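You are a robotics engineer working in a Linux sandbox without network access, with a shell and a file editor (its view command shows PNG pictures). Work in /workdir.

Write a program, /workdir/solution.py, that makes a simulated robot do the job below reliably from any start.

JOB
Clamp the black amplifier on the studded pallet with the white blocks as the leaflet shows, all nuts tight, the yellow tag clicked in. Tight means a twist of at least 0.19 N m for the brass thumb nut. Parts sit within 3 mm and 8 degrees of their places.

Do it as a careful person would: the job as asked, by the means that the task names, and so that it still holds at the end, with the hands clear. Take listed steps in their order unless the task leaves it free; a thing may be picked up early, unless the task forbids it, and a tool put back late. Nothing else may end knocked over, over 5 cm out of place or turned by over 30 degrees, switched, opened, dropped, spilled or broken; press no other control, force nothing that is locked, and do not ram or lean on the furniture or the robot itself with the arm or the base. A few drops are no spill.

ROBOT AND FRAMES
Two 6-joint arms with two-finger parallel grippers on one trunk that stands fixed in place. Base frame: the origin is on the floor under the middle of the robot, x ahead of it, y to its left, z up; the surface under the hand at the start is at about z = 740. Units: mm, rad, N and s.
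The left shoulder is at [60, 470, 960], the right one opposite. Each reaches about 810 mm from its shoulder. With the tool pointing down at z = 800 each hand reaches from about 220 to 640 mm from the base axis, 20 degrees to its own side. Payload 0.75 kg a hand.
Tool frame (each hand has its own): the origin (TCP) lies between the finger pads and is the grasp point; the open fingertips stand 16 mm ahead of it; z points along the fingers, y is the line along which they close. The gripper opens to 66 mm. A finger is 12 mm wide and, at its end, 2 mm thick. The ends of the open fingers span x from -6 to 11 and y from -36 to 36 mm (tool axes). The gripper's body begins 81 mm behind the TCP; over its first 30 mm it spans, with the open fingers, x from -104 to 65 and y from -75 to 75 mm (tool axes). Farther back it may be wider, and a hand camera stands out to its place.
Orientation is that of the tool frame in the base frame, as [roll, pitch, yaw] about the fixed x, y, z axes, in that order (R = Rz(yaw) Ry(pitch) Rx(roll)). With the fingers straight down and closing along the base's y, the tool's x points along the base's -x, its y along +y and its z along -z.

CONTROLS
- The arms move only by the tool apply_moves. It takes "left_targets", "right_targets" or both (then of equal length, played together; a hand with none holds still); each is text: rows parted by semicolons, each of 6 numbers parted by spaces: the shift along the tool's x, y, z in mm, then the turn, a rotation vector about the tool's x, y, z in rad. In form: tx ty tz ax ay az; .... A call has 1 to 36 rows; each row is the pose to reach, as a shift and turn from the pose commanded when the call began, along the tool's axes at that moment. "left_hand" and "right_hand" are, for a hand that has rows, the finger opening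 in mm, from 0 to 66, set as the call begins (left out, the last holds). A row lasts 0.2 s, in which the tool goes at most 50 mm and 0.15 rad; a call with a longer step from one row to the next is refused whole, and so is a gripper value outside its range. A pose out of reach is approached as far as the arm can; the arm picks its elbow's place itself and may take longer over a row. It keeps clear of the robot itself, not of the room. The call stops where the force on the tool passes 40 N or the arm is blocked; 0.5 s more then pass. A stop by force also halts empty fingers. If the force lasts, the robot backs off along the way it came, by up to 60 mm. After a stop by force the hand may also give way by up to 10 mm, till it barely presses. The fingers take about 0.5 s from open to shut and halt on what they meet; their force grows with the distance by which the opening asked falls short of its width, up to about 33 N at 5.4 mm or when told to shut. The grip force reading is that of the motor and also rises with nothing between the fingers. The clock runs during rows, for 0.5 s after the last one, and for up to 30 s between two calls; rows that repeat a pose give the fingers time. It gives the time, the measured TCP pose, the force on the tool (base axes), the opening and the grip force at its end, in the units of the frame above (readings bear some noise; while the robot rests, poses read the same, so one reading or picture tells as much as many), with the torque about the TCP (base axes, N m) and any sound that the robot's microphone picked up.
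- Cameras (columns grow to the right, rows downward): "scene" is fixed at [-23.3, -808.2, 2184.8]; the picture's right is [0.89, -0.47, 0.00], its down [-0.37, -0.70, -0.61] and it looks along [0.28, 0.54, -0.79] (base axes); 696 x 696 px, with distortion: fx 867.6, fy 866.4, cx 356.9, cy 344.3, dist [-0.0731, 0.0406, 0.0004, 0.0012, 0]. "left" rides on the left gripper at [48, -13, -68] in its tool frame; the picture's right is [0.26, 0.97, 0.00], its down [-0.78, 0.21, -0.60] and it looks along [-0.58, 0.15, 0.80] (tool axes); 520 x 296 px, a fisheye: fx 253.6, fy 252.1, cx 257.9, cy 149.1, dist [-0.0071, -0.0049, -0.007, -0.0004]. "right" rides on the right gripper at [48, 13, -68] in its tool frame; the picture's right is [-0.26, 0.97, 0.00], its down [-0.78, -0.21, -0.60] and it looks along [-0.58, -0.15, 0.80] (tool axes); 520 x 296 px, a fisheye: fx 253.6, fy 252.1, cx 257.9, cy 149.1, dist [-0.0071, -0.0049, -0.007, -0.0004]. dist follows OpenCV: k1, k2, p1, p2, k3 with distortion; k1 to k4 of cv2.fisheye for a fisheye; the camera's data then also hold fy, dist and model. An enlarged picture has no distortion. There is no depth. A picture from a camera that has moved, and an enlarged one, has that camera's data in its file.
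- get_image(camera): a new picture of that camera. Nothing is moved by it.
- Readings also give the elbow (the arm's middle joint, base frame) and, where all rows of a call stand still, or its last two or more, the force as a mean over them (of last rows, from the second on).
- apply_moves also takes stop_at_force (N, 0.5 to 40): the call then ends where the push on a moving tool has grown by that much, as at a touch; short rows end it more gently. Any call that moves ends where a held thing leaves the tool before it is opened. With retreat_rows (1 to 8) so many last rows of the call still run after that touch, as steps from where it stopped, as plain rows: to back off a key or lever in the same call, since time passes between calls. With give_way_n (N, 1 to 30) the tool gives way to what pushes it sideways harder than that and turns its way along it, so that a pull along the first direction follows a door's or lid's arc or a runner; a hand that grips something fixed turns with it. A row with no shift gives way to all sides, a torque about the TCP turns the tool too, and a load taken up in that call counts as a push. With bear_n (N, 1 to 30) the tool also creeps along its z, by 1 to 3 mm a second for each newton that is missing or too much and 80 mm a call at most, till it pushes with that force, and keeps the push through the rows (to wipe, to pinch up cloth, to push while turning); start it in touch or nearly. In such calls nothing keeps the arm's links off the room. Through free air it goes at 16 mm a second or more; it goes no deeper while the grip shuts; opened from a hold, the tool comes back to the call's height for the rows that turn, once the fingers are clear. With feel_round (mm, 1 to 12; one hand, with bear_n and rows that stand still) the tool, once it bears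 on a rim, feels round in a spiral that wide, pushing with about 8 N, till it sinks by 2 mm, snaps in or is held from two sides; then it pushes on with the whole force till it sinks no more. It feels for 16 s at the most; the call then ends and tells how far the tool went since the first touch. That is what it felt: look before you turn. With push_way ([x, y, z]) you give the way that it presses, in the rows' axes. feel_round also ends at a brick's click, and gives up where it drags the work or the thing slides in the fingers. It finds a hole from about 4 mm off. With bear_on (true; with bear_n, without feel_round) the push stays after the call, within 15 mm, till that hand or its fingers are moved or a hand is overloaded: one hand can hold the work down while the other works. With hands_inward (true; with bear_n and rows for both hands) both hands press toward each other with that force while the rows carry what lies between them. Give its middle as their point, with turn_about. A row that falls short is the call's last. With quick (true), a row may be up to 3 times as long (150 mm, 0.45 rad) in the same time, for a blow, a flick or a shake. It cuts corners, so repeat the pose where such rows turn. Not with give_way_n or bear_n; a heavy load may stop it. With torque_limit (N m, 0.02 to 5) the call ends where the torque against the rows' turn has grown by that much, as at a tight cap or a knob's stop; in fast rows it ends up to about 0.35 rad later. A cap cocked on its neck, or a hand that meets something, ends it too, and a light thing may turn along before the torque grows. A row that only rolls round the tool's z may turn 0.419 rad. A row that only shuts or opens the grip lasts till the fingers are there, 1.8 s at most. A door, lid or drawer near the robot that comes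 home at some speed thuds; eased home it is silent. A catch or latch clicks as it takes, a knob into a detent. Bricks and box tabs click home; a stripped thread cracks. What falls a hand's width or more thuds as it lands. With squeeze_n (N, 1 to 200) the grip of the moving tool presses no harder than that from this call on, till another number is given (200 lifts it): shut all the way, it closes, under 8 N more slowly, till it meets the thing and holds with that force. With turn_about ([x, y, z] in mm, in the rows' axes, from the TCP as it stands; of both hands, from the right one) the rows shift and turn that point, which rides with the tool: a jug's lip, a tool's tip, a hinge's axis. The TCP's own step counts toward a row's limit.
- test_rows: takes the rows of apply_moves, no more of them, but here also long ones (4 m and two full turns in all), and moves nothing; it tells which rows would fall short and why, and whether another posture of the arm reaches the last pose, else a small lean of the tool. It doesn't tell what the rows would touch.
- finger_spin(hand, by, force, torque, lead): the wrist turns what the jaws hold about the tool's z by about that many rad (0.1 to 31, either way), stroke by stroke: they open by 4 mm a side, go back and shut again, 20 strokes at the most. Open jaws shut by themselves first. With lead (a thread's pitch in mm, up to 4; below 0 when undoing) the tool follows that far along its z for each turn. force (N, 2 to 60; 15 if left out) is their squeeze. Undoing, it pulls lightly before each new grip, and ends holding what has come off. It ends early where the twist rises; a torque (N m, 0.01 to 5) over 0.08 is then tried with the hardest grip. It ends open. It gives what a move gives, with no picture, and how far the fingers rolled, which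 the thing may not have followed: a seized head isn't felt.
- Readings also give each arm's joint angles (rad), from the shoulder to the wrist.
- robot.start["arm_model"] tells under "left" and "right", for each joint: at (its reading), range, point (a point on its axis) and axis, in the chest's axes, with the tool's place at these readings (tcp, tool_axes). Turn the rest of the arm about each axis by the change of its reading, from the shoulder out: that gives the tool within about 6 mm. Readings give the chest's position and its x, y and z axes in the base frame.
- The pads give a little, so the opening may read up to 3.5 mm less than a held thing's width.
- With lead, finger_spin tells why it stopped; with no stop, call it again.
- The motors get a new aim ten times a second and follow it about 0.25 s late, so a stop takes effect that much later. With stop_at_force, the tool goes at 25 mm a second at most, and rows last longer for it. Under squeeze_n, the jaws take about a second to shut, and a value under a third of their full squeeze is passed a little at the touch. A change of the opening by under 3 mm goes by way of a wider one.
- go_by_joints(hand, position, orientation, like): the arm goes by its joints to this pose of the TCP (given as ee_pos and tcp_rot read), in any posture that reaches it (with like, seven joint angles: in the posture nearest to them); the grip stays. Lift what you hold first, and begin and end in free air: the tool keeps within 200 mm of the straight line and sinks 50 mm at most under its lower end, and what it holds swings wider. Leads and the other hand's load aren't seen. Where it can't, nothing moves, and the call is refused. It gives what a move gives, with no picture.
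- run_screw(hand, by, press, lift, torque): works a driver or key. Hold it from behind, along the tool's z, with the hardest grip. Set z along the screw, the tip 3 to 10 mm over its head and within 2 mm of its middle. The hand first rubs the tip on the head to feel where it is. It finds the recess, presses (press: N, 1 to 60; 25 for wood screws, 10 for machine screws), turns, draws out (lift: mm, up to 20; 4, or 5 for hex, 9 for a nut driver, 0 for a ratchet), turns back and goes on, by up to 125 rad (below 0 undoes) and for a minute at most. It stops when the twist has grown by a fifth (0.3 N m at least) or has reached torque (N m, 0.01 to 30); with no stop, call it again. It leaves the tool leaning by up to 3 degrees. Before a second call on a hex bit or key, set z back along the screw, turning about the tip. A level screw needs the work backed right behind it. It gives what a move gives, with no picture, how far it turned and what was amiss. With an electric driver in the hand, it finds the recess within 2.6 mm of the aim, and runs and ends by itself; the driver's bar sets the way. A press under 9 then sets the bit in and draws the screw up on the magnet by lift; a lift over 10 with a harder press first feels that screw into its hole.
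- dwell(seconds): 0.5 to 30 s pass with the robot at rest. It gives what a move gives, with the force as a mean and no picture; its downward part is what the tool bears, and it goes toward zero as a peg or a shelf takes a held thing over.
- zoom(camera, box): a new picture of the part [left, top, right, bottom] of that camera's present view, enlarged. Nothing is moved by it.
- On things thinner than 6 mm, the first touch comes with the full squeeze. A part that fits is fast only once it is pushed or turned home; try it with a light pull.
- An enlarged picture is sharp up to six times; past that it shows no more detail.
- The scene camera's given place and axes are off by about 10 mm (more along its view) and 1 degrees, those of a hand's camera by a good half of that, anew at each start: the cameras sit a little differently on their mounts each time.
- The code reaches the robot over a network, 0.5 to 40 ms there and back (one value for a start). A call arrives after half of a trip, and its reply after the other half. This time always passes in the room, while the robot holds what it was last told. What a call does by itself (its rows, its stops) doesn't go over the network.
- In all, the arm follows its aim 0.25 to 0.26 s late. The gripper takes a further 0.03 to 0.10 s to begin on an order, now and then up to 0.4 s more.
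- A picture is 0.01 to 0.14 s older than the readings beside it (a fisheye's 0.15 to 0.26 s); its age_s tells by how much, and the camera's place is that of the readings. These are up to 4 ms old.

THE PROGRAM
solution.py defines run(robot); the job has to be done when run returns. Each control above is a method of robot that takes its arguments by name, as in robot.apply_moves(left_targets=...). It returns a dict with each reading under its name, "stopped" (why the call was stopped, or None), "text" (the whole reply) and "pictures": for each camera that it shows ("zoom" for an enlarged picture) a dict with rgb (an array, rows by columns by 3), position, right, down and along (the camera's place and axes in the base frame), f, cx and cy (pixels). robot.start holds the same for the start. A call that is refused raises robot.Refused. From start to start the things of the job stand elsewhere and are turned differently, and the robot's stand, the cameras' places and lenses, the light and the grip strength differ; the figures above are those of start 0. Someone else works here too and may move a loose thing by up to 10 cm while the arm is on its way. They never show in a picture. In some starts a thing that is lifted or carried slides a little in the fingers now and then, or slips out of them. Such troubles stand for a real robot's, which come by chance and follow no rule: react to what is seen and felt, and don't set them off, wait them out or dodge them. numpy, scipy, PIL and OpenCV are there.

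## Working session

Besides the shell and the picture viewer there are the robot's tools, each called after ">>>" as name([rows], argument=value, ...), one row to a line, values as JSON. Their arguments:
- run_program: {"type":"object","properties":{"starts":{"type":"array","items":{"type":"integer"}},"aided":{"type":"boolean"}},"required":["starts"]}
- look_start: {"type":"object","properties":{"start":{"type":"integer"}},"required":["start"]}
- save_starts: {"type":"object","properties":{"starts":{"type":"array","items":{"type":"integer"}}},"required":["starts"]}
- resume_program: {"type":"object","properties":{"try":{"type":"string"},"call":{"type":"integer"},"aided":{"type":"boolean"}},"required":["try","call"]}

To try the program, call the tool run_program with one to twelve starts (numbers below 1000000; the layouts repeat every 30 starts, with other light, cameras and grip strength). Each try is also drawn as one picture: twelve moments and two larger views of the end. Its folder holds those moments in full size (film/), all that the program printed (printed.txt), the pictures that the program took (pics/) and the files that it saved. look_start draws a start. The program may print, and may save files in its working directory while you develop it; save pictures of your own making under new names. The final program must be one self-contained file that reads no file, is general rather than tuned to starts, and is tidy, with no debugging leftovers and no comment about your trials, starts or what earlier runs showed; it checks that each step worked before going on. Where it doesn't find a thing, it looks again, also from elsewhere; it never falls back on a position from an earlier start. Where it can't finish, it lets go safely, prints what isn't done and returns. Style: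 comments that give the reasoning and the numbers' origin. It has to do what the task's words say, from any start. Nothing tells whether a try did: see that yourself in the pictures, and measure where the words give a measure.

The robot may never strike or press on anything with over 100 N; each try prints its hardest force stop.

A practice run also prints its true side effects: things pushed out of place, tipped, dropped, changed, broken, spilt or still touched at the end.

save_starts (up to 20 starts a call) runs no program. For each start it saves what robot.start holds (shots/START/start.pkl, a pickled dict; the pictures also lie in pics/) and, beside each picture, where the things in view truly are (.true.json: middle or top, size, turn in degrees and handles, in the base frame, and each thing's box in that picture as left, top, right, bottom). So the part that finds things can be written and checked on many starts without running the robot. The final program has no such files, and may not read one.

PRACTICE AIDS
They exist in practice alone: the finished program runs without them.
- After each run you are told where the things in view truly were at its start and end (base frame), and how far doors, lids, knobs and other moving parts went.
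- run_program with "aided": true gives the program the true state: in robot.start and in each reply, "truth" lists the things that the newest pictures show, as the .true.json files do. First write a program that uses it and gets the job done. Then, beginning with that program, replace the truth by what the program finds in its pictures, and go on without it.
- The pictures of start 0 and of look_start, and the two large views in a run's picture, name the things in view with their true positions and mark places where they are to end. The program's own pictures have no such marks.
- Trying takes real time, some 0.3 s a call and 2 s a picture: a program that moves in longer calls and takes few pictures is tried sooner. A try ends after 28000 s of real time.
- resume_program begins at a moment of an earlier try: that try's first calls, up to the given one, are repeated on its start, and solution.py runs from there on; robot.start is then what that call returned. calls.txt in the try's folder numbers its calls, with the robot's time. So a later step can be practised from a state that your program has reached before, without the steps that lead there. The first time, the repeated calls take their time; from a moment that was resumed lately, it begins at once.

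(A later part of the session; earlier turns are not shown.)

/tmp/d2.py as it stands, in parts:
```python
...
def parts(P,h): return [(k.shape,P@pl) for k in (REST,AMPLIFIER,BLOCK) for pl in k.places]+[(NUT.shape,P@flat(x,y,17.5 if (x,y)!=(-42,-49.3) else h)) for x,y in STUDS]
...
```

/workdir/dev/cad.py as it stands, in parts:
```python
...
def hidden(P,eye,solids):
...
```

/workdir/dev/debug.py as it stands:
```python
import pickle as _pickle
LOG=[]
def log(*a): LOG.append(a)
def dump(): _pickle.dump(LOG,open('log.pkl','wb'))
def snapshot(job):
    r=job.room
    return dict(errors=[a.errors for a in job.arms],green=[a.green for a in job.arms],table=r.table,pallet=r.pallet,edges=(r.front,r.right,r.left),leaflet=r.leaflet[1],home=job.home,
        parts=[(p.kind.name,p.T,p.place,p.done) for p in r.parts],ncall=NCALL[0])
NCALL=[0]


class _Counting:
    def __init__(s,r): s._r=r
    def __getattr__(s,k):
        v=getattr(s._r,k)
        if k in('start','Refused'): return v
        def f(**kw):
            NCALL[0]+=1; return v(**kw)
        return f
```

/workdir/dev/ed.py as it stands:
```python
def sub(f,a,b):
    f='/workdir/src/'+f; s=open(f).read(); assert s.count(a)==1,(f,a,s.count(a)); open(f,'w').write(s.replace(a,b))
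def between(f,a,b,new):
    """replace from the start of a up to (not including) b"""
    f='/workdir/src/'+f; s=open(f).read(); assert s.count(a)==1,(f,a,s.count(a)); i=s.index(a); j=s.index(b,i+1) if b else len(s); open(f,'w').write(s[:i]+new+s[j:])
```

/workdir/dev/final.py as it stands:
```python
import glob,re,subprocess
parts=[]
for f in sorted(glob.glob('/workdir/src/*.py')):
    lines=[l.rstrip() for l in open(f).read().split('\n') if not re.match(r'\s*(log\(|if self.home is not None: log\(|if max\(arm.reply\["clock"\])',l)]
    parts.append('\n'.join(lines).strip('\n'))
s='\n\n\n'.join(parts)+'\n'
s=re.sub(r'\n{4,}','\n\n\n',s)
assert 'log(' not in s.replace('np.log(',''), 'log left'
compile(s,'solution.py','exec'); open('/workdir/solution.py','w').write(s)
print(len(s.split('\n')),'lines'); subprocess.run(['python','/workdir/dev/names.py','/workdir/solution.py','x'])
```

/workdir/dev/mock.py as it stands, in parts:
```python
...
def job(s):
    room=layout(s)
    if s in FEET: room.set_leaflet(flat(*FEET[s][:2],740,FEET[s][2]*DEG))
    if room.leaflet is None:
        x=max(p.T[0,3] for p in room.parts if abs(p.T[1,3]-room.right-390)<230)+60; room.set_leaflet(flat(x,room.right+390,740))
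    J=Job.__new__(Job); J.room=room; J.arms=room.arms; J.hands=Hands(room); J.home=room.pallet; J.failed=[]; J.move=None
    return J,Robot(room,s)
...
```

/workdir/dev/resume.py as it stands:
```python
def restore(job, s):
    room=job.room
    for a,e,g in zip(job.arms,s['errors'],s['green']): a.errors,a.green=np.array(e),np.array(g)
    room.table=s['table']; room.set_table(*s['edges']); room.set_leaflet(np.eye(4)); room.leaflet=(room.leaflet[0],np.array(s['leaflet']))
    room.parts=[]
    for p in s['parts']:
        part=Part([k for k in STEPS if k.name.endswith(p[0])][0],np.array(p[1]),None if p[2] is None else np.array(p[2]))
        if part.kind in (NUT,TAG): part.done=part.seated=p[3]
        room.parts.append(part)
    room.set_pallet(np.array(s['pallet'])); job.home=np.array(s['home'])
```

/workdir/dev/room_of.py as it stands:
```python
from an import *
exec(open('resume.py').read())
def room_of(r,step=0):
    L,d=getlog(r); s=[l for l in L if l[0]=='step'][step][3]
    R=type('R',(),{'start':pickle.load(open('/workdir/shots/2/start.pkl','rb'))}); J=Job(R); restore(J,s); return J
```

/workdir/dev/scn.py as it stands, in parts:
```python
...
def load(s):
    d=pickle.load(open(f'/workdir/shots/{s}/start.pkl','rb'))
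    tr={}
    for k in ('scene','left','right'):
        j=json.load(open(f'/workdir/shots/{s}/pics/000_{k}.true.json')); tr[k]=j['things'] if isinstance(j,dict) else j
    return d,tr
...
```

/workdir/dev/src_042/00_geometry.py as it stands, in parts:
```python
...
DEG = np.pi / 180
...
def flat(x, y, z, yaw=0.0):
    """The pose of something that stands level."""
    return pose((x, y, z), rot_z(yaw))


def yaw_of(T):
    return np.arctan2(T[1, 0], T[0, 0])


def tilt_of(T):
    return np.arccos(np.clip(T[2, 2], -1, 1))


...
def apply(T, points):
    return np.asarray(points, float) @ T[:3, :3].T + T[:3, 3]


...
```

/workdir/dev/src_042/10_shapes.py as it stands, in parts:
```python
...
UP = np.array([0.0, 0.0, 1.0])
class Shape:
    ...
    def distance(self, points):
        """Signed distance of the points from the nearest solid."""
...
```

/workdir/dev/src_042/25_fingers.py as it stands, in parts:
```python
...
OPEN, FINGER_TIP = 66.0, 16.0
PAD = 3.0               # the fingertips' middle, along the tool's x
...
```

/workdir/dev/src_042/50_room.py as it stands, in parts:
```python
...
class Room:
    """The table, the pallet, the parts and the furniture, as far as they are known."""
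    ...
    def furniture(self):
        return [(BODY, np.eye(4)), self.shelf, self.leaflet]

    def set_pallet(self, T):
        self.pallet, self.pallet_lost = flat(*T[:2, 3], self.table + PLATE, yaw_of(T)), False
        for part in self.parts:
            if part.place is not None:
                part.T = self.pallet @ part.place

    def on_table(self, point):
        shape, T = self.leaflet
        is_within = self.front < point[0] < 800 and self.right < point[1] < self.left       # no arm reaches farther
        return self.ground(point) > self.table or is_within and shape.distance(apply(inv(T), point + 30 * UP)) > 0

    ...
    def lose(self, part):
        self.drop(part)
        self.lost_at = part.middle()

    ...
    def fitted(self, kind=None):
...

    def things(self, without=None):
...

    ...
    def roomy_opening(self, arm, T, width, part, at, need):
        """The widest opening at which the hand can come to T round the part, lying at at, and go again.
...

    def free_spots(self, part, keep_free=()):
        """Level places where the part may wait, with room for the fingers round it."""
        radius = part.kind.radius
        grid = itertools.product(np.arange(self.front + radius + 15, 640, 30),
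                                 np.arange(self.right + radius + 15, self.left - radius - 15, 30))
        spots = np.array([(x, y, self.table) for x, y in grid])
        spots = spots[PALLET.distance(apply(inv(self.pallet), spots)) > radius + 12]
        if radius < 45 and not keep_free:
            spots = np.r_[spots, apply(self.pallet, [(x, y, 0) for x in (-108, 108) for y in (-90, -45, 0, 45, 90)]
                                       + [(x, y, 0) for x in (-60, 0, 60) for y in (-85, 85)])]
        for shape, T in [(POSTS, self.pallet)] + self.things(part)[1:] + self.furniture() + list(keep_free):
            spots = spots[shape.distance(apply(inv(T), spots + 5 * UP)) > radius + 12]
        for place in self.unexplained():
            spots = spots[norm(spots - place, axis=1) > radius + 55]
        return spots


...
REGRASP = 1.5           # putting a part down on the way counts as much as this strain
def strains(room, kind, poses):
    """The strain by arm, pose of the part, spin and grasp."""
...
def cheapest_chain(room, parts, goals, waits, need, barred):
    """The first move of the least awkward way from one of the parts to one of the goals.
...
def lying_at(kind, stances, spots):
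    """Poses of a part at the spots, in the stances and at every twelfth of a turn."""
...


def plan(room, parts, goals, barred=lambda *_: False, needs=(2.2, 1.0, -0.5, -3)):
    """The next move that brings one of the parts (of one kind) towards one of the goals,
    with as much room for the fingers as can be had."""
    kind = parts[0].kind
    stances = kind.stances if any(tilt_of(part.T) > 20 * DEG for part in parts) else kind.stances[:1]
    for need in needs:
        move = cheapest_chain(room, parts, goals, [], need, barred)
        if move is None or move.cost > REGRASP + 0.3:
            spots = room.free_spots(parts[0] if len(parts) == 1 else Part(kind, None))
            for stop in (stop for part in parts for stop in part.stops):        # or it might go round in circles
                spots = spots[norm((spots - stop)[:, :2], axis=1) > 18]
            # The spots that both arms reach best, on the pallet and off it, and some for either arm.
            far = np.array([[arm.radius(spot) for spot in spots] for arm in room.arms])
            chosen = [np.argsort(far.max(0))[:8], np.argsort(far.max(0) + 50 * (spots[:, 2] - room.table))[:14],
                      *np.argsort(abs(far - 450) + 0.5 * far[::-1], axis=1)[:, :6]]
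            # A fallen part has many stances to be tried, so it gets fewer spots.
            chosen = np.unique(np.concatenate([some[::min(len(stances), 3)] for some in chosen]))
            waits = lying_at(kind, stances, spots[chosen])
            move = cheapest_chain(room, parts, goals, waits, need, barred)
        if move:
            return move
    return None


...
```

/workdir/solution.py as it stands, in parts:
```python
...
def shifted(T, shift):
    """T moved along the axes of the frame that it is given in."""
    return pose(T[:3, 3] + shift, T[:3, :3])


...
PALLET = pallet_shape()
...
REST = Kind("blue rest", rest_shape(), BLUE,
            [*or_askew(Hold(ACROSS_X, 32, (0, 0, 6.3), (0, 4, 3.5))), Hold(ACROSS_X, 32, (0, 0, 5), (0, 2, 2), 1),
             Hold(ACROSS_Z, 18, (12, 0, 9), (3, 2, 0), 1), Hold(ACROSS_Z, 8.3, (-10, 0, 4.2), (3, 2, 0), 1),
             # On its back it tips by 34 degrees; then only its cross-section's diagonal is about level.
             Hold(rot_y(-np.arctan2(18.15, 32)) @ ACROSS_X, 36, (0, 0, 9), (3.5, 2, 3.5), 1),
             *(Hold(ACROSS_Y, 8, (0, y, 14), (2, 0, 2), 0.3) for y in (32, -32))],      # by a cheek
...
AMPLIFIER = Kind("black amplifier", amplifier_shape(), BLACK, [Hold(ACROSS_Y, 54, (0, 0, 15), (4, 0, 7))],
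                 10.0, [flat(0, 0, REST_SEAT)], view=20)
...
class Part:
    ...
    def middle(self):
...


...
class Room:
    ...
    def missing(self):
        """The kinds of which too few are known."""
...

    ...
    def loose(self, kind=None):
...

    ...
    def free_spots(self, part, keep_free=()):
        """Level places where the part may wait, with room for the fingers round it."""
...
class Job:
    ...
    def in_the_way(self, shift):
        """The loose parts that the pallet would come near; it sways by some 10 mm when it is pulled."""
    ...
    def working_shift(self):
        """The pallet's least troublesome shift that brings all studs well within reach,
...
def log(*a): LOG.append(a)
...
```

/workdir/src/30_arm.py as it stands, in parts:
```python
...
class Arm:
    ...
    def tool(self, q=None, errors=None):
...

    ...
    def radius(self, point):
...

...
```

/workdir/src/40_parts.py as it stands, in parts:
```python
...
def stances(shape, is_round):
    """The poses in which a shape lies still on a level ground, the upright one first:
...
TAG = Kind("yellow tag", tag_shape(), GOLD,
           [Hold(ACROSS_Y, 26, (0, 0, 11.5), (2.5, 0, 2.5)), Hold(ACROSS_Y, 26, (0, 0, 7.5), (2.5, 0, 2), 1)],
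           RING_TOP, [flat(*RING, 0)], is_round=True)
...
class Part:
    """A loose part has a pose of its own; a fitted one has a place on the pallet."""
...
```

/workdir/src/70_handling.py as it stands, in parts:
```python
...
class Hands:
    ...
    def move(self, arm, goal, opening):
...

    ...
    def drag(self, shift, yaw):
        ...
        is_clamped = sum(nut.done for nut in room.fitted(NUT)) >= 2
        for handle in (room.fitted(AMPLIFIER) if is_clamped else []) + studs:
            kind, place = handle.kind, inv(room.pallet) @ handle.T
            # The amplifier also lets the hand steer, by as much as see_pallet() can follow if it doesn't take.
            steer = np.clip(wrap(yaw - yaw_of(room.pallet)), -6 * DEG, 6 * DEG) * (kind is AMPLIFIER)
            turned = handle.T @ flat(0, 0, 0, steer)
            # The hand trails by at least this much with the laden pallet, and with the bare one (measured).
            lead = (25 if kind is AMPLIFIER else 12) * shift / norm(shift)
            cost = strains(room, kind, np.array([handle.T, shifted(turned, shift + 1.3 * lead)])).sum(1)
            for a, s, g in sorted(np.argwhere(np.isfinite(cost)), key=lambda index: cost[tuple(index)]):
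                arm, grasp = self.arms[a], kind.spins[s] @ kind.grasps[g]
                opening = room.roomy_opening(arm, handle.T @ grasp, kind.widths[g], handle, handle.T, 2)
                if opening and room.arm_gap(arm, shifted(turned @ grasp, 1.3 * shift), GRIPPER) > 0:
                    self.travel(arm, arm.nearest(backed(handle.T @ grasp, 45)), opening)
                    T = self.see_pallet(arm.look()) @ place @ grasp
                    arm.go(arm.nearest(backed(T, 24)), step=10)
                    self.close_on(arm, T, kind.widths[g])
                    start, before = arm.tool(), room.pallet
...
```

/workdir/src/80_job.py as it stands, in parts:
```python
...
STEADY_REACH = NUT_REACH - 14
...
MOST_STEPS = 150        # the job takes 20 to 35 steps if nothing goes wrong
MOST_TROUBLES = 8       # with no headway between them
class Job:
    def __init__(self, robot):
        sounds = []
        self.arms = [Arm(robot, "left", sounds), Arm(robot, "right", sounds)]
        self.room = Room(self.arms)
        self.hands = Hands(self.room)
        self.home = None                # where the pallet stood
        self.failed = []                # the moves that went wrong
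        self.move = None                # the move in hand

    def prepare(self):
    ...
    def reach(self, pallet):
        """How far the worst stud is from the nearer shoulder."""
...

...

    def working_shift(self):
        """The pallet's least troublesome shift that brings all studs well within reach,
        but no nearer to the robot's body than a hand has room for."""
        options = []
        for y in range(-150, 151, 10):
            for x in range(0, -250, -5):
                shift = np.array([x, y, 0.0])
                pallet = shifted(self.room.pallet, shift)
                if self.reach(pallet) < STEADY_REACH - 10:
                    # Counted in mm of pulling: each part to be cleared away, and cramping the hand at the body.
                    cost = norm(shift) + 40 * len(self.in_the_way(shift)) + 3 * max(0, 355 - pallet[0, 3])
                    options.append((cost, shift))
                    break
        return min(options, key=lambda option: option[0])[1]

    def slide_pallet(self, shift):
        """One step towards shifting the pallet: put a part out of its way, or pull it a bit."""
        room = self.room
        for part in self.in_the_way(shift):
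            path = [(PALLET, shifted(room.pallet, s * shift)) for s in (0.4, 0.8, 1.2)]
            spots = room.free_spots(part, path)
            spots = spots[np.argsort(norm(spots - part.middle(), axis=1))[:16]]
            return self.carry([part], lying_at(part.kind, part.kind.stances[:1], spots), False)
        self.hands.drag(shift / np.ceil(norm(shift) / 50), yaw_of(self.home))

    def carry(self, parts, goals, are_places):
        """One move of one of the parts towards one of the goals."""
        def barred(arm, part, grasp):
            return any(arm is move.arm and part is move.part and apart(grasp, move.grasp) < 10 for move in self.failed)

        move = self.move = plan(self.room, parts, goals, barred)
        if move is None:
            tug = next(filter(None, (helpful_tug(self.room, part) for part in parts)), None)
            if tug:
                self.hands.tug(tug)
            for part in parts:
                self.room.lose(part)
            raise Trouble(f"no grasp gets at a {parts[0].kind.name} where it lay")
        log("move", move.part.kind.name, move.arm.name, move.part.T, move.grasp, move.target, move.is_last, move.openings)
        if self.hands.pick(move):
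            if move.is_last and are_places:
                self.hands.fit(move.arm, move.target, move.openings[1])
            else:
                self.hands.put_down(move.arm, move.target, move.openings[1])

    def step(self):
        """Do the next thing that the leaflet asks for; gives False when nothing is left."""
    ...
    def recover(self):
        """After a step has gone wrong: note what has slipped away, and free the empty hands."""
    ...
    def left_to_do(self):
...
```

```bash
cd /workdir; cp dev/final_042.py solution.py
cd dev; cat > /tmp/d.py <<'E'
from room_of import *
np.set_printoptions(precision=2,suppress=True,linewidth=200)
L=pickle.load(open('/workdir/runs/047_start16/log.pkl','rb'))
R=type('R',(),{'start':pickle.load(open('/workdir/shots/2/start.pkl','rb'))})
last=None
for l in L:
    if l[0]=='step':
        J=Job(R); restore(J,l[3]); room=J.room
        if room.missing(): continue
        sh=J.working_shift(); way=J.in_the_way(sh)
        msg=(sh[:2].tolist(),[(q.kind.name[-5:],q.middle()[:2].round().tolist()) for q in way],[p.middle()[:2].round().tolist() for p in room.loose(REST)])
        print(l[1:3],*msg)
        if way and way[0].kind is AMPLIFIER and last is None:
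            last=1; part=way[0]
            path=[(PALLET,shifted(room.pallet,s*sh)) for s in (0.4,0.8,1.2)]
            print('   spots',room.free_spots(part,path).round().tolist(), 'pallet',room.pallet[:2,3], 'edges',l[3]['edges'])
    elif l[0]=='move': print('   move',l[1],l[2],l[3][:2,3].round(),'->',l[5][:2,3].round())
    elif l[0]=='trouble': print('   T',l[1][:50])
E
PYTHONPATH=.:$PYTHONPATH python /tmp/d.py | cut -c1-260
```

```text
   move blue rest left [348. 222.] -> [295. 127.]
   move blue rest right [294. 128.] -> [306. 163.]
(287.4, 282.9) [-95.0, 100.0] [('ifier', [457.0, 311.0]), (' rest', [324.0, 65.0]), (' rest', [325.0, 134.0])] [[324.0, 65.0], [325.0, 134.0]]
   spots [] pallet [519.11  19.36] edges (np.float64(244.0), np.float64(-342.0), np.float64(438.0))
   T no grasp gets at a black amplifier where it lay
(311.3, 282.9) [-95.0, 100.0] [(' rest', [324.0, 65.0]), (' rest', [325.0, 134.0]), ('ifier', [458.0, 312.0])] [[324.0, 65.0], [325.0, 134.0]]
   move blue rest left [324.  65.] -> [299. 343.]
(319.5, 282.9) [-95.0, 100.0] [(' rest', [327.0, 61.0]), (' rest', [325.0, 134.0]), ('ifier', [458.0, 312.0])] [[327.0, 61.0], [325.0, 134.0]]
   move blue rest left [327.  61.] -> [299. 343.]
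(358.8, 282.9) [-95.0, 100.0] [(' rest', [326.0, 135.0]), ('ifier', [458.0, 310.0])] [[326.0, 135.0], [299.0, 343.0]]
   move blue rest left [326. 135.] -> [335.  77.]
(405.2, 282.9) [-95.0, 100.0] [('ifier', [458.0, 310.0]), (' rest', [331.0, 69.0])] [[299.0, 343.0], [331.0, 69.0]]
   T no grasp gets at a black amplifier where it lay
(437.6, 282.9) [-95.0, 100.0] [(' rest', [331.0, 69.0]), ('ifier', [458.0, 311.0])] [[299.0, 343.0], [331.0, 69.0]]
   move blue rest left [336.  77.] -> [299. 193.]
(485.0, 282.9) [-95.0, 100.0] [('ifier', [458.0, 311.0]), (' rest', [297.0, 189.0])] [[299.0, 343.0], [297.0, 189.0]]
   T no grasp gets at a black amplifier where it lay
(514.4, 282.9) [-95.0, 100.0] [(' rest', [297.0, 189.0]), ('ifier', [458.0, 312.0])] [[299.0, 343.0], [297.0, 189.0]]
   move blue rest left [297. 189.] -> [569. 343.]
   T the left arm was stopped: stopped in row 13 (left 
(554.9, 282.9) [-95.0, 100.0] [('ifier', [458.0, 312.0]), (' rest', [284.0, 192.0])] [[299.0, 343.0], [284.0, 192.0]]
   T no grasp gets at a black amplifier where it lay
(578.3, 282.9) [-95.0, 100.0] [(' rest', [284.0, 192.0]), ('ifier', [458.0, 312.0])] [[299.0, 343.0], [284.0, 192.0]]
   move blue rest left [284. 192.] -> [569. 373.]
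(610.9, 282.9) [-95.0, 100.0] [('ifier', [458.0, 312.0])] [[299.0, 343.0], [569.0, 373.0]]
   T no grasp gets at a black amplifier where it lay
(638.4, 282.9) [-95.0, 100.0] [('ifier', [449.0, 314.0])] [[299.0, 343.0], [569.0, 373.0]]
   T no grasp gets at a black amplifier where it lay
(671.9, 282.9) [-95.0, 100.0] [('ifier', [442.0, 321.0])] [[299.0, 343.0], [569.0, 373.0]]
   T no grasp gets at a black amplifier where it lay
```

```bash
cd /workdir/dev; cat > /tmp/e.py <<'E'
from ed import *
f='80_job.py'
sub(f,'''        self.move = None                # the move in hand
''','''        self.stuck = []                 # where parts lay for which no move was found
        self.move = None                # the move in hand
''')
sub(f,'''    def working_shift(self):
''','''    def spots_aside(self, part, shift):
        """The nearest places where a part is out of the pallet's way."""
        path = [(PALLET, shifted(self.room.pallet, s * shift)) for s in (0.4, 0.8, 1.2)]
        spots = self.room.free_spots(part, path)
        return spots[np.argsort(norm(spots - part.middle(), axis=1))[:16]]

    def clearing_cost(self, part, shift):
        """What it takes to put a part out of the way, counted in mm of pulling. A part that
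        has nowhere to go, or that couldn't be moved before, is worth a long way round."""
        failures = sum(norm(place - part.middle()) < 30 for place in self.stuck)
        return 40 + 200 * (failures + (len(self.spots_aside(part, shift)) == 0))

    def working_shift(self):
''')
sub(f,'''                    # Counted in mm of pulling: each part to be cleared away, and cramping the hand at the body.
                    cost = norm(shift) + 40 * len(self.in_the_way(shift)) + 3 * max(0, 355 - pallet[0, 3])
                    options.append((cost, shift))
''','''                    clearing = sum(self.clearing_cost(part, shift) for part in self.in_the_way(shift))
                    options.append((norm(shift) + clearing + 3 * max(0, 355 - pallet[0, 3]), shift))
''')
sub(f,'''        room = self.room
        for part in self.in_the_way(shift):
            path = [(PALLET, shifted(room.pallet, s * shift)) for s in (0.4, 0.8, 1.2)]
            spots = room.free_spots(part, path)
            spots = spots[np.argsort(norm(spots - part.middle(), axis=1))[:16]]
            return self.carry([part], lying_at(part.kind, part.kind.stances[:1], spots), False)
''','''        for part in self.in_the_way(shift):
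            return self.carry([part], lying_at(part.kind, part.kind.stances[:1], self.spots_aside(part, shift)), False)
''')
sub(f,'''            for part in parts:
                self.room.lose(part)
''','''            for part in parts:
                self.stuck.append(part.middle())
                self.room.lose(part)
''')
E
PYTHONPATH=. python /tmp/e.py; sed -n 61,107p mock.py | cut -c1-250
```

```text
_tight=Hands.tighten
def tighten(s,nut):
    s.arms[0].robot.turn=0; _tight(s,nut); s.arms[0].robot.notes.append('T')
Hands.tighten=tighten
_press=Arm.press
def press(s,force,*a):
    s.robot.snap=s.load is None; return s.play([s.aim]*3)
Arm.press=press
_move=Hands.move
def move(s,arm,goal,opening):
    arm.robot.free=True
    try: _move(s,arm,goal,opening)
    finally: arm.robot.free=False
Hands.move=move
_pick=Hands.pick
def pick(s,m):
    s.arms[0].robot.notes.append(f"{'~' if m.slant else ''}{m.part.kind.name.split()[-1][0]}{m.arm.name[0].upper()}{180-tilt_of(m.part.T@m.grasp)/DEG:.0f}/{180-tilt_of(m.target@m.grasp)/DEG:.0f}{'' if m.is_last else '>'}"); return _pick(s,m)
Hands.pick=pick
_drag=Hands.drag
def drag(s,shift,yaw):
    _drag(s,shift,yaw); s.arms[0].robot.notes.append(f"D{shift[:2].round().astype(int).tolist()}{wrap(yaw_of(s.room.pallet)-yaw)/DEG:.0f}")
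Hands.drag=drag
def job(s):
    room=layout(s)
    if s in FEET: room.set_leaflet(flat(*FEET[s][:2],740,FEET[s][2]*DEG))
    if room.leaflet is None:
        x=max(p.T[0,3] for p in room.parts if abs(p.T[1,3]-room.right-390)<230)+60; room.set_leaflet(flat(x,room.right+390,740))
    J=Job.__new__(Job); J.room=room; J.arms=room.arms; J.hands=Hands(room); J.home=room.pallet; J.failed=[]; J.move=None
    return J,Robot(room,s)
def go(J,R):
    tr=0
    for n in range(60):
        debug.LOG.clear(); J.move=None
        try:
            if not J.step(): break
        except (Trouble,R.Refused) as t:
            R.notes.append(f"!!{t}"); tr+=1
            if tr>3: break
            J.recover()
        except SystemExit: R.notes.append('MISSING'); break
    for a in J.arms: J.hands.park(a)
if __name__=='__main__':
  for s in [int(a) for a in sys.argv[1:]] or range(30):
    J,R=job(s); t0=time.time()
    try: go(J,R)
    except Exception: R.notes.append("CRASH "+traceback.format_exc()[-300:])
    print(s,f'{time.time()-t0:.0f}s clock {R.clock:.0f}',' '.join(k for k,_ in itertools.groupby(R.notes)),J.left_to_do(),flush=True)
```

```bash
cd /workdir/dev; sed -i 's/J.failed=\[\]; J.move=None/J.failed=[]; J.stuck=[]; J.move=None/' mock.py; cat > jobfuzz.py <<'E'
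from mock import *
import multiprocessing as mp
def search(s):
    room=s.room; room.parts+=room.hidden; room.hidden=[]; room.lost_at=None
Hands.search=search
_lose=Room.lose
def lose(s,part):
    _lose(s,part); s.hidden.append(Part(part.kind,part.T))
Room.lose=lose
_tug=Hands.tug
def tug(s,t):
    s.arms[0].robot.notes.append('TUG'); _tug(s,t)
    t.part.T=shifted(t.part.T,(apply(t.end,(PAD,0,FINGER_TIP))-apply(t.start,(PAD,0,FINGER_TIP)))*(0.7,0.7,0))
Hands.tug=tug
def clear(room,part,T):
    pts=apply(T,part.kind.points)*(1,1,0)+(room.table+5)*UP
    return (all(room.on_table(p) for p in pts[::6]) and
            min(sh.distance(apply(inv(U),pts)).min() for sh,U in room.things(part)+room.furniture())>4)
def one(seed):
    rng=np.random.default_rng(seed); J,R=job(seed%30); room=J.room; room.hidden=[]; what=[]
    for n,part in enumerate(rng.choice(room.parts,3,replace=False)):
        for _ in range(200):
            if n==0 and part.kind is not AMPLIFIER:
                si=rng.integers(len(part.kind.stances)); T=flat(rng.uniform(270,560),rng.uniform(-300,300),room.table,rng.uniform(0,6.3))@part.kind.stances[si]
            else:
                si=0; a=rng.uniform(0,6.3); T=shifted(part.T,rng.uniform(30,100)*np.array([np.cos(a),np.sin(a),0]))@flat(0,0,0,rng.uniform(-.5,.5))
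            if clear(room,part,T) and min(a.radius(T[:3,3]) for a in room.arms)<700:
                part.T=T; what.append((part.kind.name.split()[-1],int(si),T[:2,3].round().tolist())); break
    t0=time.time(); tr=collections.Counter()
    try:
        for n in range(MOST_STEPS):
            debug.LOG.clear(); J.move=None
            try:
                if not J.step(): break
            except (Trouble,R.Refused) as t:
                R.notes.append(f"!!{t}"); tr[tuple(J.left_to_do())]+=1
                if MOST_TROUBLES in tr.values(): break
                J.recover()
    except Exception: R.notes.append("CRASH "+traceback.format_exc()[-300:])
    return seed,round(time.time()-t0),n,len(J.left_to_do()),what,dict(collections.Counter(x for x in R.notes if x[:2] in('!!','CR','TU','OU','JU','ga')))
if __name__=='__main__':
    seeds=range(int(sys.argv[1]),int(sys.argv[2])) if len(sys.argv)==3 else [int(a) for a in sys.argv[2:]]
    with mp.Pool() as P:
        for r in P.imap_unordered(one,seeds): print(*r,flush=True)
E
timeout 560 python jobfuzz.py 0 90 > /tmp/jf.txt 2>&1; wc -l /tmp/jf.txt; grep -v "{}$" /tmp/jf.txt | cut -c1-330
```

```text
90 /tmp/jf.txt
9 14 28 0 [('nut', 2, [411.0, -261.0]), ('tag', 0, [590.0, 201.0]), ('block', 0, [618.0, -249.0])] {'TUG': 1, '!!no grasp gets at a white block where it lay': 1}
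48 28 28 0 [('rest', 4, [298.0, -248.0]), ('block', 0, [365.0, -197.0]), ('block', 0, [603.0, -221.0])] {'TUG': 1, '!!no grasp gets at a white block where it lay': 1}
64 4 18 10 [('tag', 0, [362.0, 215.0]), ('block', 0, [496.0, -295.0]), ('nut', 0, [486.0, -411.0])] {'TUG': 2, '!!no grasp gets at a black amplifier where it lay': 8}
71 9 25 0 [('nut', 2, [454.0, -177.0]), ('block', 0, [558.0, -221.0]), ('amplifier', 0, [654.0, 260.0])] {'TUG': 1, '!!no grasp gets at a black amplifier where it lay': 1}
69 28 28 3 [('rest', 3, [423.0, -172.0]), ('nut', 0, [690.0, -271.0]), ('block', 0, [610.0, -123.0])] {'!!the right hand has no free way': 8}
76 21 37 1 [('nut', 2, [479.0, -253.0]), ('block', 0, [552.0, -163.0]), ('tag', 0, [615.0, 374.0])] {"!!the pallet can't be got hold of": 8}
82 14 31 0 [('nut', 2, [300.0, -2.0]), ('nut', 0, [536.0, -155.0]), ('tag', 0, [674.0, 210.0])] {'TUG': 1, '!!no grasp gets at a black amplifier where it lay': 1}
86 9 24 0 [('block', 2, [555.0, 81.0]), ('amplifier', 0, [542.0, 177.0]), ('nut', 0, [576.0, 3.0])] {'TUG': 2, '!!no grasp gets at a white block where it lay': 2}
```

```bash
cd /workdir/dev; cat > /tmp/d.py <<'E'
import jobfuzz
from jobfuzz import *
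np.set_printoptions(precision=1,suppress=True,linewidth=200)
keep={}
_job=jobfuzz.job
def job2(s):
    keep['J'],keep['R']=_job(s); return keep['J'],keep['R']
jobfuzz.job=job2
for seed in (76,69,64):
    one(seed); J,R=keep['J'],keep['R']; room=J.room
    print(seed,' '.join(k[:28] for k,_ in itertools.groupby(R.notes))[-420:])
    print('  pallet',room.pallet[:2,3],round(yaw_of(room.pallet)/DEG),'home',J.home[:2,3],'edges',room.front,room.right,room.left,'leaflet',room.leaflet[1][:2,3])
    print('  loose',[(p.kind.name.split()[-1],p.middle()[:2].round().tolist(),round(yaw_of(p.T)/DEG)) for p in room.loose()+room.hidden][:12], [a.load and a.load.kind.name for a in J.arms],[a.tool()[:3,3].round().tolist() for a in J.arms])
    if seed==76:
        amp=room.fitted(AMPLIFIER)[0]; sh=J.home[:3,3]-room.pallet[:3,3]; sh=sh*(1-12/norm(sh)); sh/=np.ceil(norm(sh)/50); print('  shift',sh)
        for extra in (0,10,20,32):
            c=strains(room,AMPLIFIER,np.array([amp.T,shifted(amp.T,sh*(1+extra/norm(sh)))])).sum(1)
            print('  ',extra,[(int(a),round(180-tilt_of(amp.T@AMPLIFIER.grasps[g])/DEG),room.roomy_opening(J.arms[a],amp.T@AMPLIFIER.grasps[g],54,amp,amp.T,2)) for a,s,g in np.argwhere(np.isfinite(c))])
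E
PYTHONPATH=.:$PYTHONPATH python /tmp/d.py | cut -c1-700
```

```text
76 rL0/0 bR0/0 nR0/0 D[-48, -3]6 D[-45, -10]1 D[-45, 10]5 rL0/0 rL15/15 aL0/0 bR0/0 bR0/0> bL0/0 bR8/8> bR0/0 ~bR15/15> bR8/8 nR0/0 T nR0/0 T nR0/0 T nR52/55> nR28/45> nL8/8 T tL8/8 D[39, 0]3 D[46, -1]1 !!the pallet can't be got ho
  pallet [492.   21.6] -88 home [522.9  19. ] edges 248 -340 440 leaflet [703. 105.]
  loose [] [None, None] [[496.0, 40.0, 840.0], [228.0, -410.0, 1010.0]]
  shift [19.  -1.6  0. ]
   0 [(0, 52, None), (0, 45, None), (0, 45, None), (0, 38, None), (0, 38, None), (0, 30, None), (0, 30, None), (0, 22, 66.0), (0, 22, None), (0, 15, 66.0), (1, 30, None), (1, 38, None), (1, 38, None), (1, 45, None), (1, 45, None), (1, 52, None)]
   10 [(0, 52, None), (0, 45, None), (0, 45, None), (0, 38, None), (0, 38, None), (0, 30, None), (0, 30, None), (0, 22, 66.0), (0, 22, None), (1, 38, None), (1, 38, None), (1, 45, None), (1, 45, None), (1, 52, None)]
   20 [(0, 52, None), (0, 45, None), (0, 45, None), (0, 38, None), (0, 38, None), (0, 30, None), (0, 30, None), (0, 22, 66.0), (0, 22, None), (1, 45, None), (1, 45, None), (1, 52, None)]
   32 [(0, 52, None), (0, 45, None), (0, 45, None), (0, 38, None), (0, 38, None), (0, 30, None), (0, 30, None)]
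69 8 rR38/52> rL8/8 aL0/0 bR22/22 bR0/0> bL0/0 bR22/22> bL0/0 ~bR45/45> bL0/0 nR15/15 T nR0/0> nL8/8 T nL45/45> nL8/8 T nR52/52> !!the right hand has no free nR52/52> !!the right hand has no free nR52/52> !!the right hand has no free nR52/52> !!the right hand has no free nR52/52> !!the right hand has no free nR52/52> !!the right hand has no free nR52/52> !!the right hand has no free nR52/52> !!the right hand has no free
  pallet [407.4 121.3] -88 home [437.8  94. ] edges 248 -290 490 leaflet [697.  39.]
  loose [('nut', [690.0, -271.0], -28), ('tag', [622.0, 128.0], 58)] [None, None] [[228.0, 410.0, 1010.0], [230.0, -409.0, 1013.0]]
64 rL0/0> rR0/0 rL0/0> rR0/0 TUG !!no grasp gets at a black a TUG !!no grasp gets at a black a
  pallet [ 424.  -105.9] -1 home [ 424.  -105.9] edges 248 -490 290 leaflet [ 678. -100.]
  loose [('block', [620.0, -335.0], -179), ('block', [360.0, -395.0], -73), ('block', [496.0, -295.0], -18), ('block', [352.0, -311.0], -76), ('nut', [545.0, -363.0], 15), ('nut', [419.0, -368.0], -137), ('nut', [618.0, -237.0], 129), ('nut', [486.0, -411.0], 27), ('tag', [362.0, 215.0], 31), ('amplifier', [515.0, 144.0], -167)] [None, None] [[517.0, 126.0, 810.0], [228.0, -410.0, 1010.0]]
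```

```bash
cd /workdir/dev
cat > /tmp/e.py <<'E'
from ed import *
sub('70_handling.py','''            cost = strains(room, kind, np.array([handle.T, shifted(turned, shift + 1.3 * lead)])).sum(1)
''','''            poses = np.array([handle.T, shifted(turned, shift), shifted(turned, shift + 1.3 * lead)])
            cost = strains(room, kind, poses)
            cost = cost[:, :2].sum(1) + np.minimum(cost[:, 2], 10)      # with no reach for the lead it gets less far
''')
f='80_job.py'
sub(f,'''        def barred(arm, part, grasp):
            return any(arm''','''        def failures(arm, part, grasp):
            return sum(arm''')
sub(f,'''plan(self.room, parts, goals, barred)
''','''plan(self.room, parts, goals, failures)
''')
sub(f,'''        if move is None:
            tug''','''        if move is None or failures(move.arm, move.part, move.grasp) > 1:
            tug''')
E
PYTHONPATH=. python /tmp/e.py; grep -n "barred" ../src/*.py | cut -c1-170; timeout 200 python jobfuzz.py x 76 69 64 | cut -c1-300; cat > /tmp/d.py <<'E'
import jobfuzz
from jobfuzz import *
J,R=job(4); room=J.room; room.hidden=[]
amp=room.loose(AMPLIFIER)[0]; print('amp',amp.T[:2,3].round(),[(p.kind.name[-4:],p.T[:2,3].round().tolist()) for p in room.parts if p.kind in (REST,TAG)])
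for p,pl in zip(room.loose(REST),REST.places): p.place=pl
room.set_pallet(room.pallet); print('spots',room.free_spots(amp)[:,:2].tolist())
room.loose(TAG)[0].T=flat(362,215,room.table); print('spots',room.free_spots(amp)[:,:2].tolist())
for s in range(30):
    J,R=job(s); room=J.room; amp=room.loose(AMPLIFIER)[0]
    for p,pl in zip(room.loose(REST),REST.places): p.place=pl
    room.set_pallet(shifted(room.pallet,J.working_shift()) if J.reach(room.pallet)>STEADY_REACH else room.pallet); print(len(room.free_spots(amp)),end=' ')
E
PYTHONPATH=.:$PYTHONPATH python /tmp/d.py
```

```text
../src/50_room.py:191:def cheapest_chain(room, parts, goals, waits, need, barred):
../src/50_room.py:205:        table[a, i, s, g] += 2 * REGRASP * barred(room.arms[a], parts[i], kind.spins[s] @ kind.grasps[g])
../src/50_room.py:250:def plan(room, parts, goals, barred=lambda *_: False, needs=(2.2, 1.0, -0.5, -3)):
../src/50_room.py:256:        move = cheapest_chain(room, parts, goals, [], need, barred)
../src/50_room.py:268:            move = cheapest_chain(room, parts, goals, waits, need, barred)
../src/55_route.py:13:    is safe, in case it slips. Where the straight way is barred, the hand goes by
76 22 31 0 [('nut', 2, [479.0, -253.0]), ('block', 0, [552.0, -163.0]), ('tag', 0, [615.0, 374.0])] {}
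64 4 18 10 [('tag', 0, [362.0, 215.0]), ('block', 0, [496.0, -295.0]), ('nut', 0, [486.0, -411.0])] {'TUG': 2, '!!no grasp gets at a black amplifier where it lay': 8}
69 32 30 3 [('rest', 3, [423.0, -172.0]), ('nut', 0, [690.0, -271.0]), ('block', 0, [610.0, -123.0])] {'!!the right hand has no free way': 6, '!!no grasp gets at a thumb nut where it lay': 2}
amp [519. 112.] [('rest', [482.0, 231.0]), ('rest', [371.0, 117.0]), (' tag', [572.0, 208.0])]
spots [[343.2879491274158, 145.2879491274158], [343.2879491274158, 175.2879491274158], [373.2879491274158, 145.2879491274158], [373.2879491274158, 175.2879491274158], [403.2879491274158, 145.2879491274158], [403.2879491274158, 175.2879491274158], [433.2879491274158, 145.2879491274158], [433.2879491274158, 175.2879491274158], [463.2879491274158, 145.2879491274158], [463.2879491274158, 175.2879491274158]]
spots [[463.2879491274158, 145.2879491274158], [463.2879491274158, 175.2879491274158], [493.2879491274158, 145.2879491274158], [493.2879491274158, 175.2879491274158], [523.2879491274158, 145.2879491274158], [523.2879491274158, 175.2879491274158], [553.2879491274158, 145.2879491274158], [553.2879491274158, 175.2879491274158], [583.2879491274158, 175.2879491274158]]
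17 13 18 21 10 11 11 12 14 14 5 8 0 12 9 18 31 14 19 24 11 12 1 19 21 2 10 15 12 20 
```

```bash
cd /workdir/dev; cat > /tmp/e.py <<'E'
from ed import *
f='50_room.py'
sub(f,'''    def free_spots(self, part, keep_free=()):
        """Level places where the part may wait, with room for the fingers round it."""
        radius = part.kind.radius
''','''    def has_room(self, part, T):
        """Whether the part, laid on the table at T, would be 12 mm clear of everything."""
        outline = apply(T, part.kind.points) * (1, 1, 0) + (self.table + 5) * UP
        return all(shape.distance(apply(inv(U), outline)).min() > 12 for shape, U in self.things(part) + self.furniture())

    def free_spots(self, part, keep_free=(), radius=None):
        """Level places where the part may wait, with room for the fingers round it."""
        radius = radius or part.kind.radius
''')
sub(f,'waits, need, barred):','waits, need, failures):')
sub(f,'2 * REGRASP * barred(','2 * REGRASP * failures(')
sub(f,'def plan(room, parts, goals, barred=lambda *_: False, needs=(2.2, 1.0, -0.5, -3)):','def plan(room, parts, goals, failures=lambda *_: 0, needs=(2.2, 1.0, -0.5, -3)):')
sub(f,'''    with as much room for the fingers as can be had."""
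''','''    with as much room for the fingers as can be had. failures counts how often a grasp went wrong."""
''')
sub(f,'''    for need in needs:
        move = cheapest_chain(room, parts, goals, [], need, barred)
''','''    # Few spots have room for the amplifier at every turn; at last those as wide as its flange are tried.
    for radius, need in itertools.product((None, 46) if kind is AMPLIFIER else (None,), needs):
        move = cheapest_chain(room, parts, goals, [], need, failures)
''')
sub(f,'''else Part(kind, None))
''','''else Part(kind, None), radius=radius)
''')
sub(f,'''            waits = lying_at(kind, stances, spots[chosen])
            move = cheapest_chain(room, parts, goals, waits, need, barred)
''','''            waits = [T for T in lying_at(kind, stances, spots[chosen]) if not radius or room.has_room(parts[0], T)]
            move = cheapest_chain(room, parts, goals, waits, need, failures)
''')
E
PYTHONPATH=. python /tmp/e.py; timeout 100 python jobfuzz.py x 64 82 71 | cut -c1-260; timeout 460 python jobfuzz.py 90 170 > /tmp/jf.txt 2>&1; wc -l /tmp/jf.txt; awk '$4>0' /tmp/jf.txt | cut -c1-330; grep -c "CRASH\|OUT\|JUMP\|gap-" /tmp/jf.txt
```

```text
64 6 21 0 [('tag', 0, [362.0, 215.0]), ('block', 0, [496.0, -295.0]), ('nut', 0, [486.0, -411.0])] {}
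82 15 31 0 [('nut', 2, [300.0, -2.0]), ('nut', 0, [536.0, -155.0]), ('tag', 0, [674.0, 210.0])] {'TUG': 1, '!!no grasp gets at a black amplifier where it lay': 1}
71 10 25 0 [('nut', 2, [454.0, -177.0]), ('block', 0, [558.0, -221.0]), ('amplifier', 0, [654.0, 260.0])] {'TUG': 1, '!!no grasp gets at a black amplifier where it lay': 1}
80 /tmp/jf.txt
3
```

```bash
cd /workdir/dev; grep "CRASH\|OUT\|JUMP\|gap-" /tmp/jf.txt | cut -c1-260; python final.py; awk 'length>120{print FILENAME": "FNR": "length}' ../solution.py; diff final_042.py ../solution.py | grep '^>' | cut -c3- | head -150
```

```text
144 11 21 0 [('tag', 2, [504.0, -192.0]), ('nut', 0, [547.0, -184.0]), ('block', 0, [339.0, -183.0])] {'gap-3': 1}
145 9 22 0 [('block', 1, [477.0, -233.0]), ('rest', 0, [463.0, 174.0]), ('block', 0, [438.0, -390.0])] {'gap-4': 2}
156 18 25 0 [('rest', 4, [486.0, -168.0]), ('rest', 0, [669.0, 391.0]), ('nut', 0, [548.0, -156.0])] {'gap-9': 2}
once: []
stored only: set()
unused in edges {'_eye'}
long lines [1177]
2373 lines
../solution.py: 1177: 122
        aims = [q - self.sag(q) - force * np.array(levers) / 1e-5 / STIFFNESS for q in path]
        return self.play(self.line(self.aim, aims[0], 48) + aims[1:])
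ACROSS_X, ACROSS_Y, ACROSS_Z = rot_z(np.pi / 2), np.eye(3), rot_y(np.pi / 2) @ rot_z(np.pi / 2)
             Hold(ACROSS_Z, 18, (12, 0, 9), (3, 2, 0), 1), Hold(ACROSS_Z, 8.3, (-10, 0, 4.2), (3, 2, 0), 1),
             # On its back it tips by 34 degrees; then only its cross-section's diagonal is about level.
             Hold(rot_y(-np.arctan2(18.15, 32)) @ ACROSS_X, 36, (0, 0, 9), (3.5, 2, 3.5), 1),
    def has_room(self, part, T):
        """Whether the part, laid on the table at T, would be 12 mm clear of everything."""
        outline = apply(T, part.kind.points) * (1, 1, 0) + (self.table + 5) * UP
        return all(shape.distance(apply(inv(U), outline)).min() > 12 for shape, U in self.things(part) + self.furniture())

    def free_spots(self, part, keep_free=(), radius=None):
        radius = radius or part.kind.radius
def cheapest_chain(room, parts, goals, waits, need, failures):
        table[a, i, s, g] += 2 * REGRASP * failures(room.arms[a], parts[i], kind.spins[s] @ kind.grasps[g])
def plan(room, parts, goals, failures=lambda *_: 0, needs=(2.2, 1.0, -0.5, -3)):
    with as much room for the fingers as can be had. failures counts how often a grasp went wrong."""
    # Few spots have room for the amplifier at every turn; at last those as wide as its flange are tried.
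    for radius, need in itertools.product((None, 46) if kind is AMPLIFIER else (None,), needs):
        move = cheapest_chain(room, parts, goals, [], need, failures)
            spots = room.free_spots(parts[0] if len(parts) == 1 else Part(kind, None), radius=radius)
            waits = [T for T in lying_at(kind, stances, spots[chosen]) if not radius or room.has_room(parts[0], T)]
            move = cheapest_chain(room, parts, goals, waits, need, failures)
NUT_CLEAR = NUT_GRIP + 16       # and here they pass 8 mm above it
NUT_REACH = 596.0       # an upright hand reaches 599 mm from its shoulder, less its joints' errors
    def close_on(self, arm, T, width, slant=0, is_narrow=False):
        """is_narrow: the part is held near the pads' edge, so the hand may be 2 mm off at most."""
        if is_narrow and norm(arm.miss(T)[:2]) > 2:
            arm.settle(T, 1.5, 3)
        for _ in range(3):
            picture = arm.look()
            seat = self.see_pallet(picture) @ nut.place
            if arm.radius(seat[:3, 3]) > NUT_REACH:
                break
            fit = fit_in_room(picture, NUT.shape, seat, spread((0.7, 0.7, 0.7), 0.3), self.room.things(nut))
            T = over_nut(arm, fit.T if fit.good else seat, roll, height) @ pose((-ahead, 0, 0))
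            if norm(arm.miss(T)[:2]) < 8:
                return self.close_on(arm, T, NUT_WIDTH - 1, 1, is_narrow=True)
            above = arm.nearest(lifted(T, NUT_CLEAR - height))          # or a finger would land on the nut
            arm.go(lifted(arm.tool(), arm.miss(above)[2]), above, step=8, rest=4)
        raise Trouble("the hand doesn't get over a nut")
        nut.seated = bool(stopped) or nut.place[2, 3] < BLOCK_TOP + 0.1         # wrench() will tell if it isn't
        if stopped:     # the fingers may have slid off the nut, and would then hit it as they turn back
            arm.go(arm.nearest(lifted(arm.tool(), NUT_CLEAR - NUT_GRIP)), step=8, rest=3)
    def pull(self, arm, goal, lead):
        """Draw the pallet along till the hand is at the goal. The soft arm trails under the friction,
        so its aim leads it, and by up to 15 mm (some 4 N) more each time that it falls short."""
        way = lead / norm(lead)
        for _ in range(4):
            arm.go(arm.nearest(shifted(goal, lead)), step=5, rest=3)
            miss = arm.miss(goal)[:3] * (1, 1, 0)
            if miss @ way < 5:
                break
            lead = lead + miss * min(1, 15 / norm(miss))

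            # The amplifier also lets the hand steer, by as much as see_pallet() can follow if it doesn't take.
            steer = np.clip(wrap(yaw - yaw_of(room.pallet)), -6 * DEG, 6 * DEG) * (kind is AMPLIFIER)
            turned = handle.T @ flat(0, 0, 0, steer)
            # The hand trails by at least this much with the laden pallet, and with the bare one (measured).
            lead = (25 if kind is AMPLIFIER else 12) * shift / norm(shift)
            poses = np.array([handle.T, shifted(turned, shift), shifted(turned, shift + 1.3 * lead)])
            cost = strains(room, kind, poses)
            cost = cost[:, :2].sum(1) + np.minimum(cost[:, 2], 10)      # with no reach for the lead it gets less far
                if opening and room.arm_gap(arm, shifted(turned @ grasp, 1.3 * shift), GRIPPER) > 0:
                    start, before = arm.tool(), room.pallet
                    self.pull(arm, shifted(turned @ inv(handle.T) @ start, shift), lead)
                    room.set_pallet(pulled(handle, -arm.miss(start)[:3]) @ flat(0, 0, 0, steer / 2))
                    moved = self.see_pallet(arm.look())[:2, 3] - before[:2, 3]
                    if norm(moved) < 3:
                        raise Trouble("the pallet doesn't move")
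# A nut is turned by an upright hand, which is steady only while its elbow is a little
# bent. The pallet is drawn nearer for the work if need be.
STEADY_REACH = NUT_REACH - 14
        self.stuck = []                 # where parts lay for which no move was found
    def spots_aside(self, part, shift):
        """The nearest places where a part is out of the pallet's way."""
        path = [(PALLET, shifted(self.room.pallet, s * shift)) for s in (0.4, 0.8, 1.2)]
        spots = self.room.free_spots(part, path)
        return spots[np.argsort(norm(spots - part.middle(), axis=1))[:16]]

    def clearing_cost(self, part, shift):
        """What it takes to put a part out of the way, counted in mm of pulling. A part that
        has nowhere to go, or that couldn't be moved before, is worth a long way round."""
        failures = sum(norm(place - part.middle()) < 30 for place in self.stuck)
        return 40 + 200 * (failures + (len(self.spots_aside(part, shift)) == 0))

                    clearing = sum(self.clearing_cost(part, shift) for part in self.in_the_way(shift))
                    options.append((norm(shift) + clearing + 3 * max(0, 355 - pallet[0, 3]), shift))
            return self.carry([part], lying_at(part.kind, part.kind.stances[:1], self.spots_aside(part, shift)), False)
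        def failures(arm, part, grasp):
            return sum(arm is move.arm and part is move.part and apart(grasp, move.grasp) < 10 for move in self.failed)
        move = self.move = plan(self.room, parts, goals, failures)
        if move is None or failures(move.arm, move.part, move.grasp) > 1:
                self.stuck.append(part.middle())
```

```bash
cd /workdir/dev; cat > /tmp/e.py <<'E'
from ed import *
sub('50_room.py','''        return all(shape.distance(apply(inv(U), outline)).min() > 12 for shape, U in self.things(part) + self.furniture())
''','''        return all(shape.distance(apply(inv(U), outline)).min() > 12
                   for shape, U in self.things(part) + self.furniture())
''')
sub('80_job.py','''                    options.append((norm(shift) + clearing + 3 * max(0, 355 - pallet[0, 3]), shift))
''','''                    cramping = 3 * max(0, 355 - pallet[0, 3])       # the near studs are then 115 mm from the body
                    options.append((norm(shift) + clearing + cramping, shift))
''')
E
PYTHONPATH=. python /tmp/e.py; python final.py; cp ../solution.py final_048.py; rm -rf src_048; cp -r ../src src_048; timeout 100 python mock.py 4 16 | cut -c1-60
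```

```text
once: []
stored only: set()
unused in edges {'_eye'}
long lines []
2375 lines
4 7s clock 1613 rL0/0> rR0/0 rL0/0> rR0/0 aL0/0> aR30/30 bR0
16 14s clock 1794 rL0/0 bR0/0 nR0/0 D[-45, -7]6 D[-42, -15]2
```

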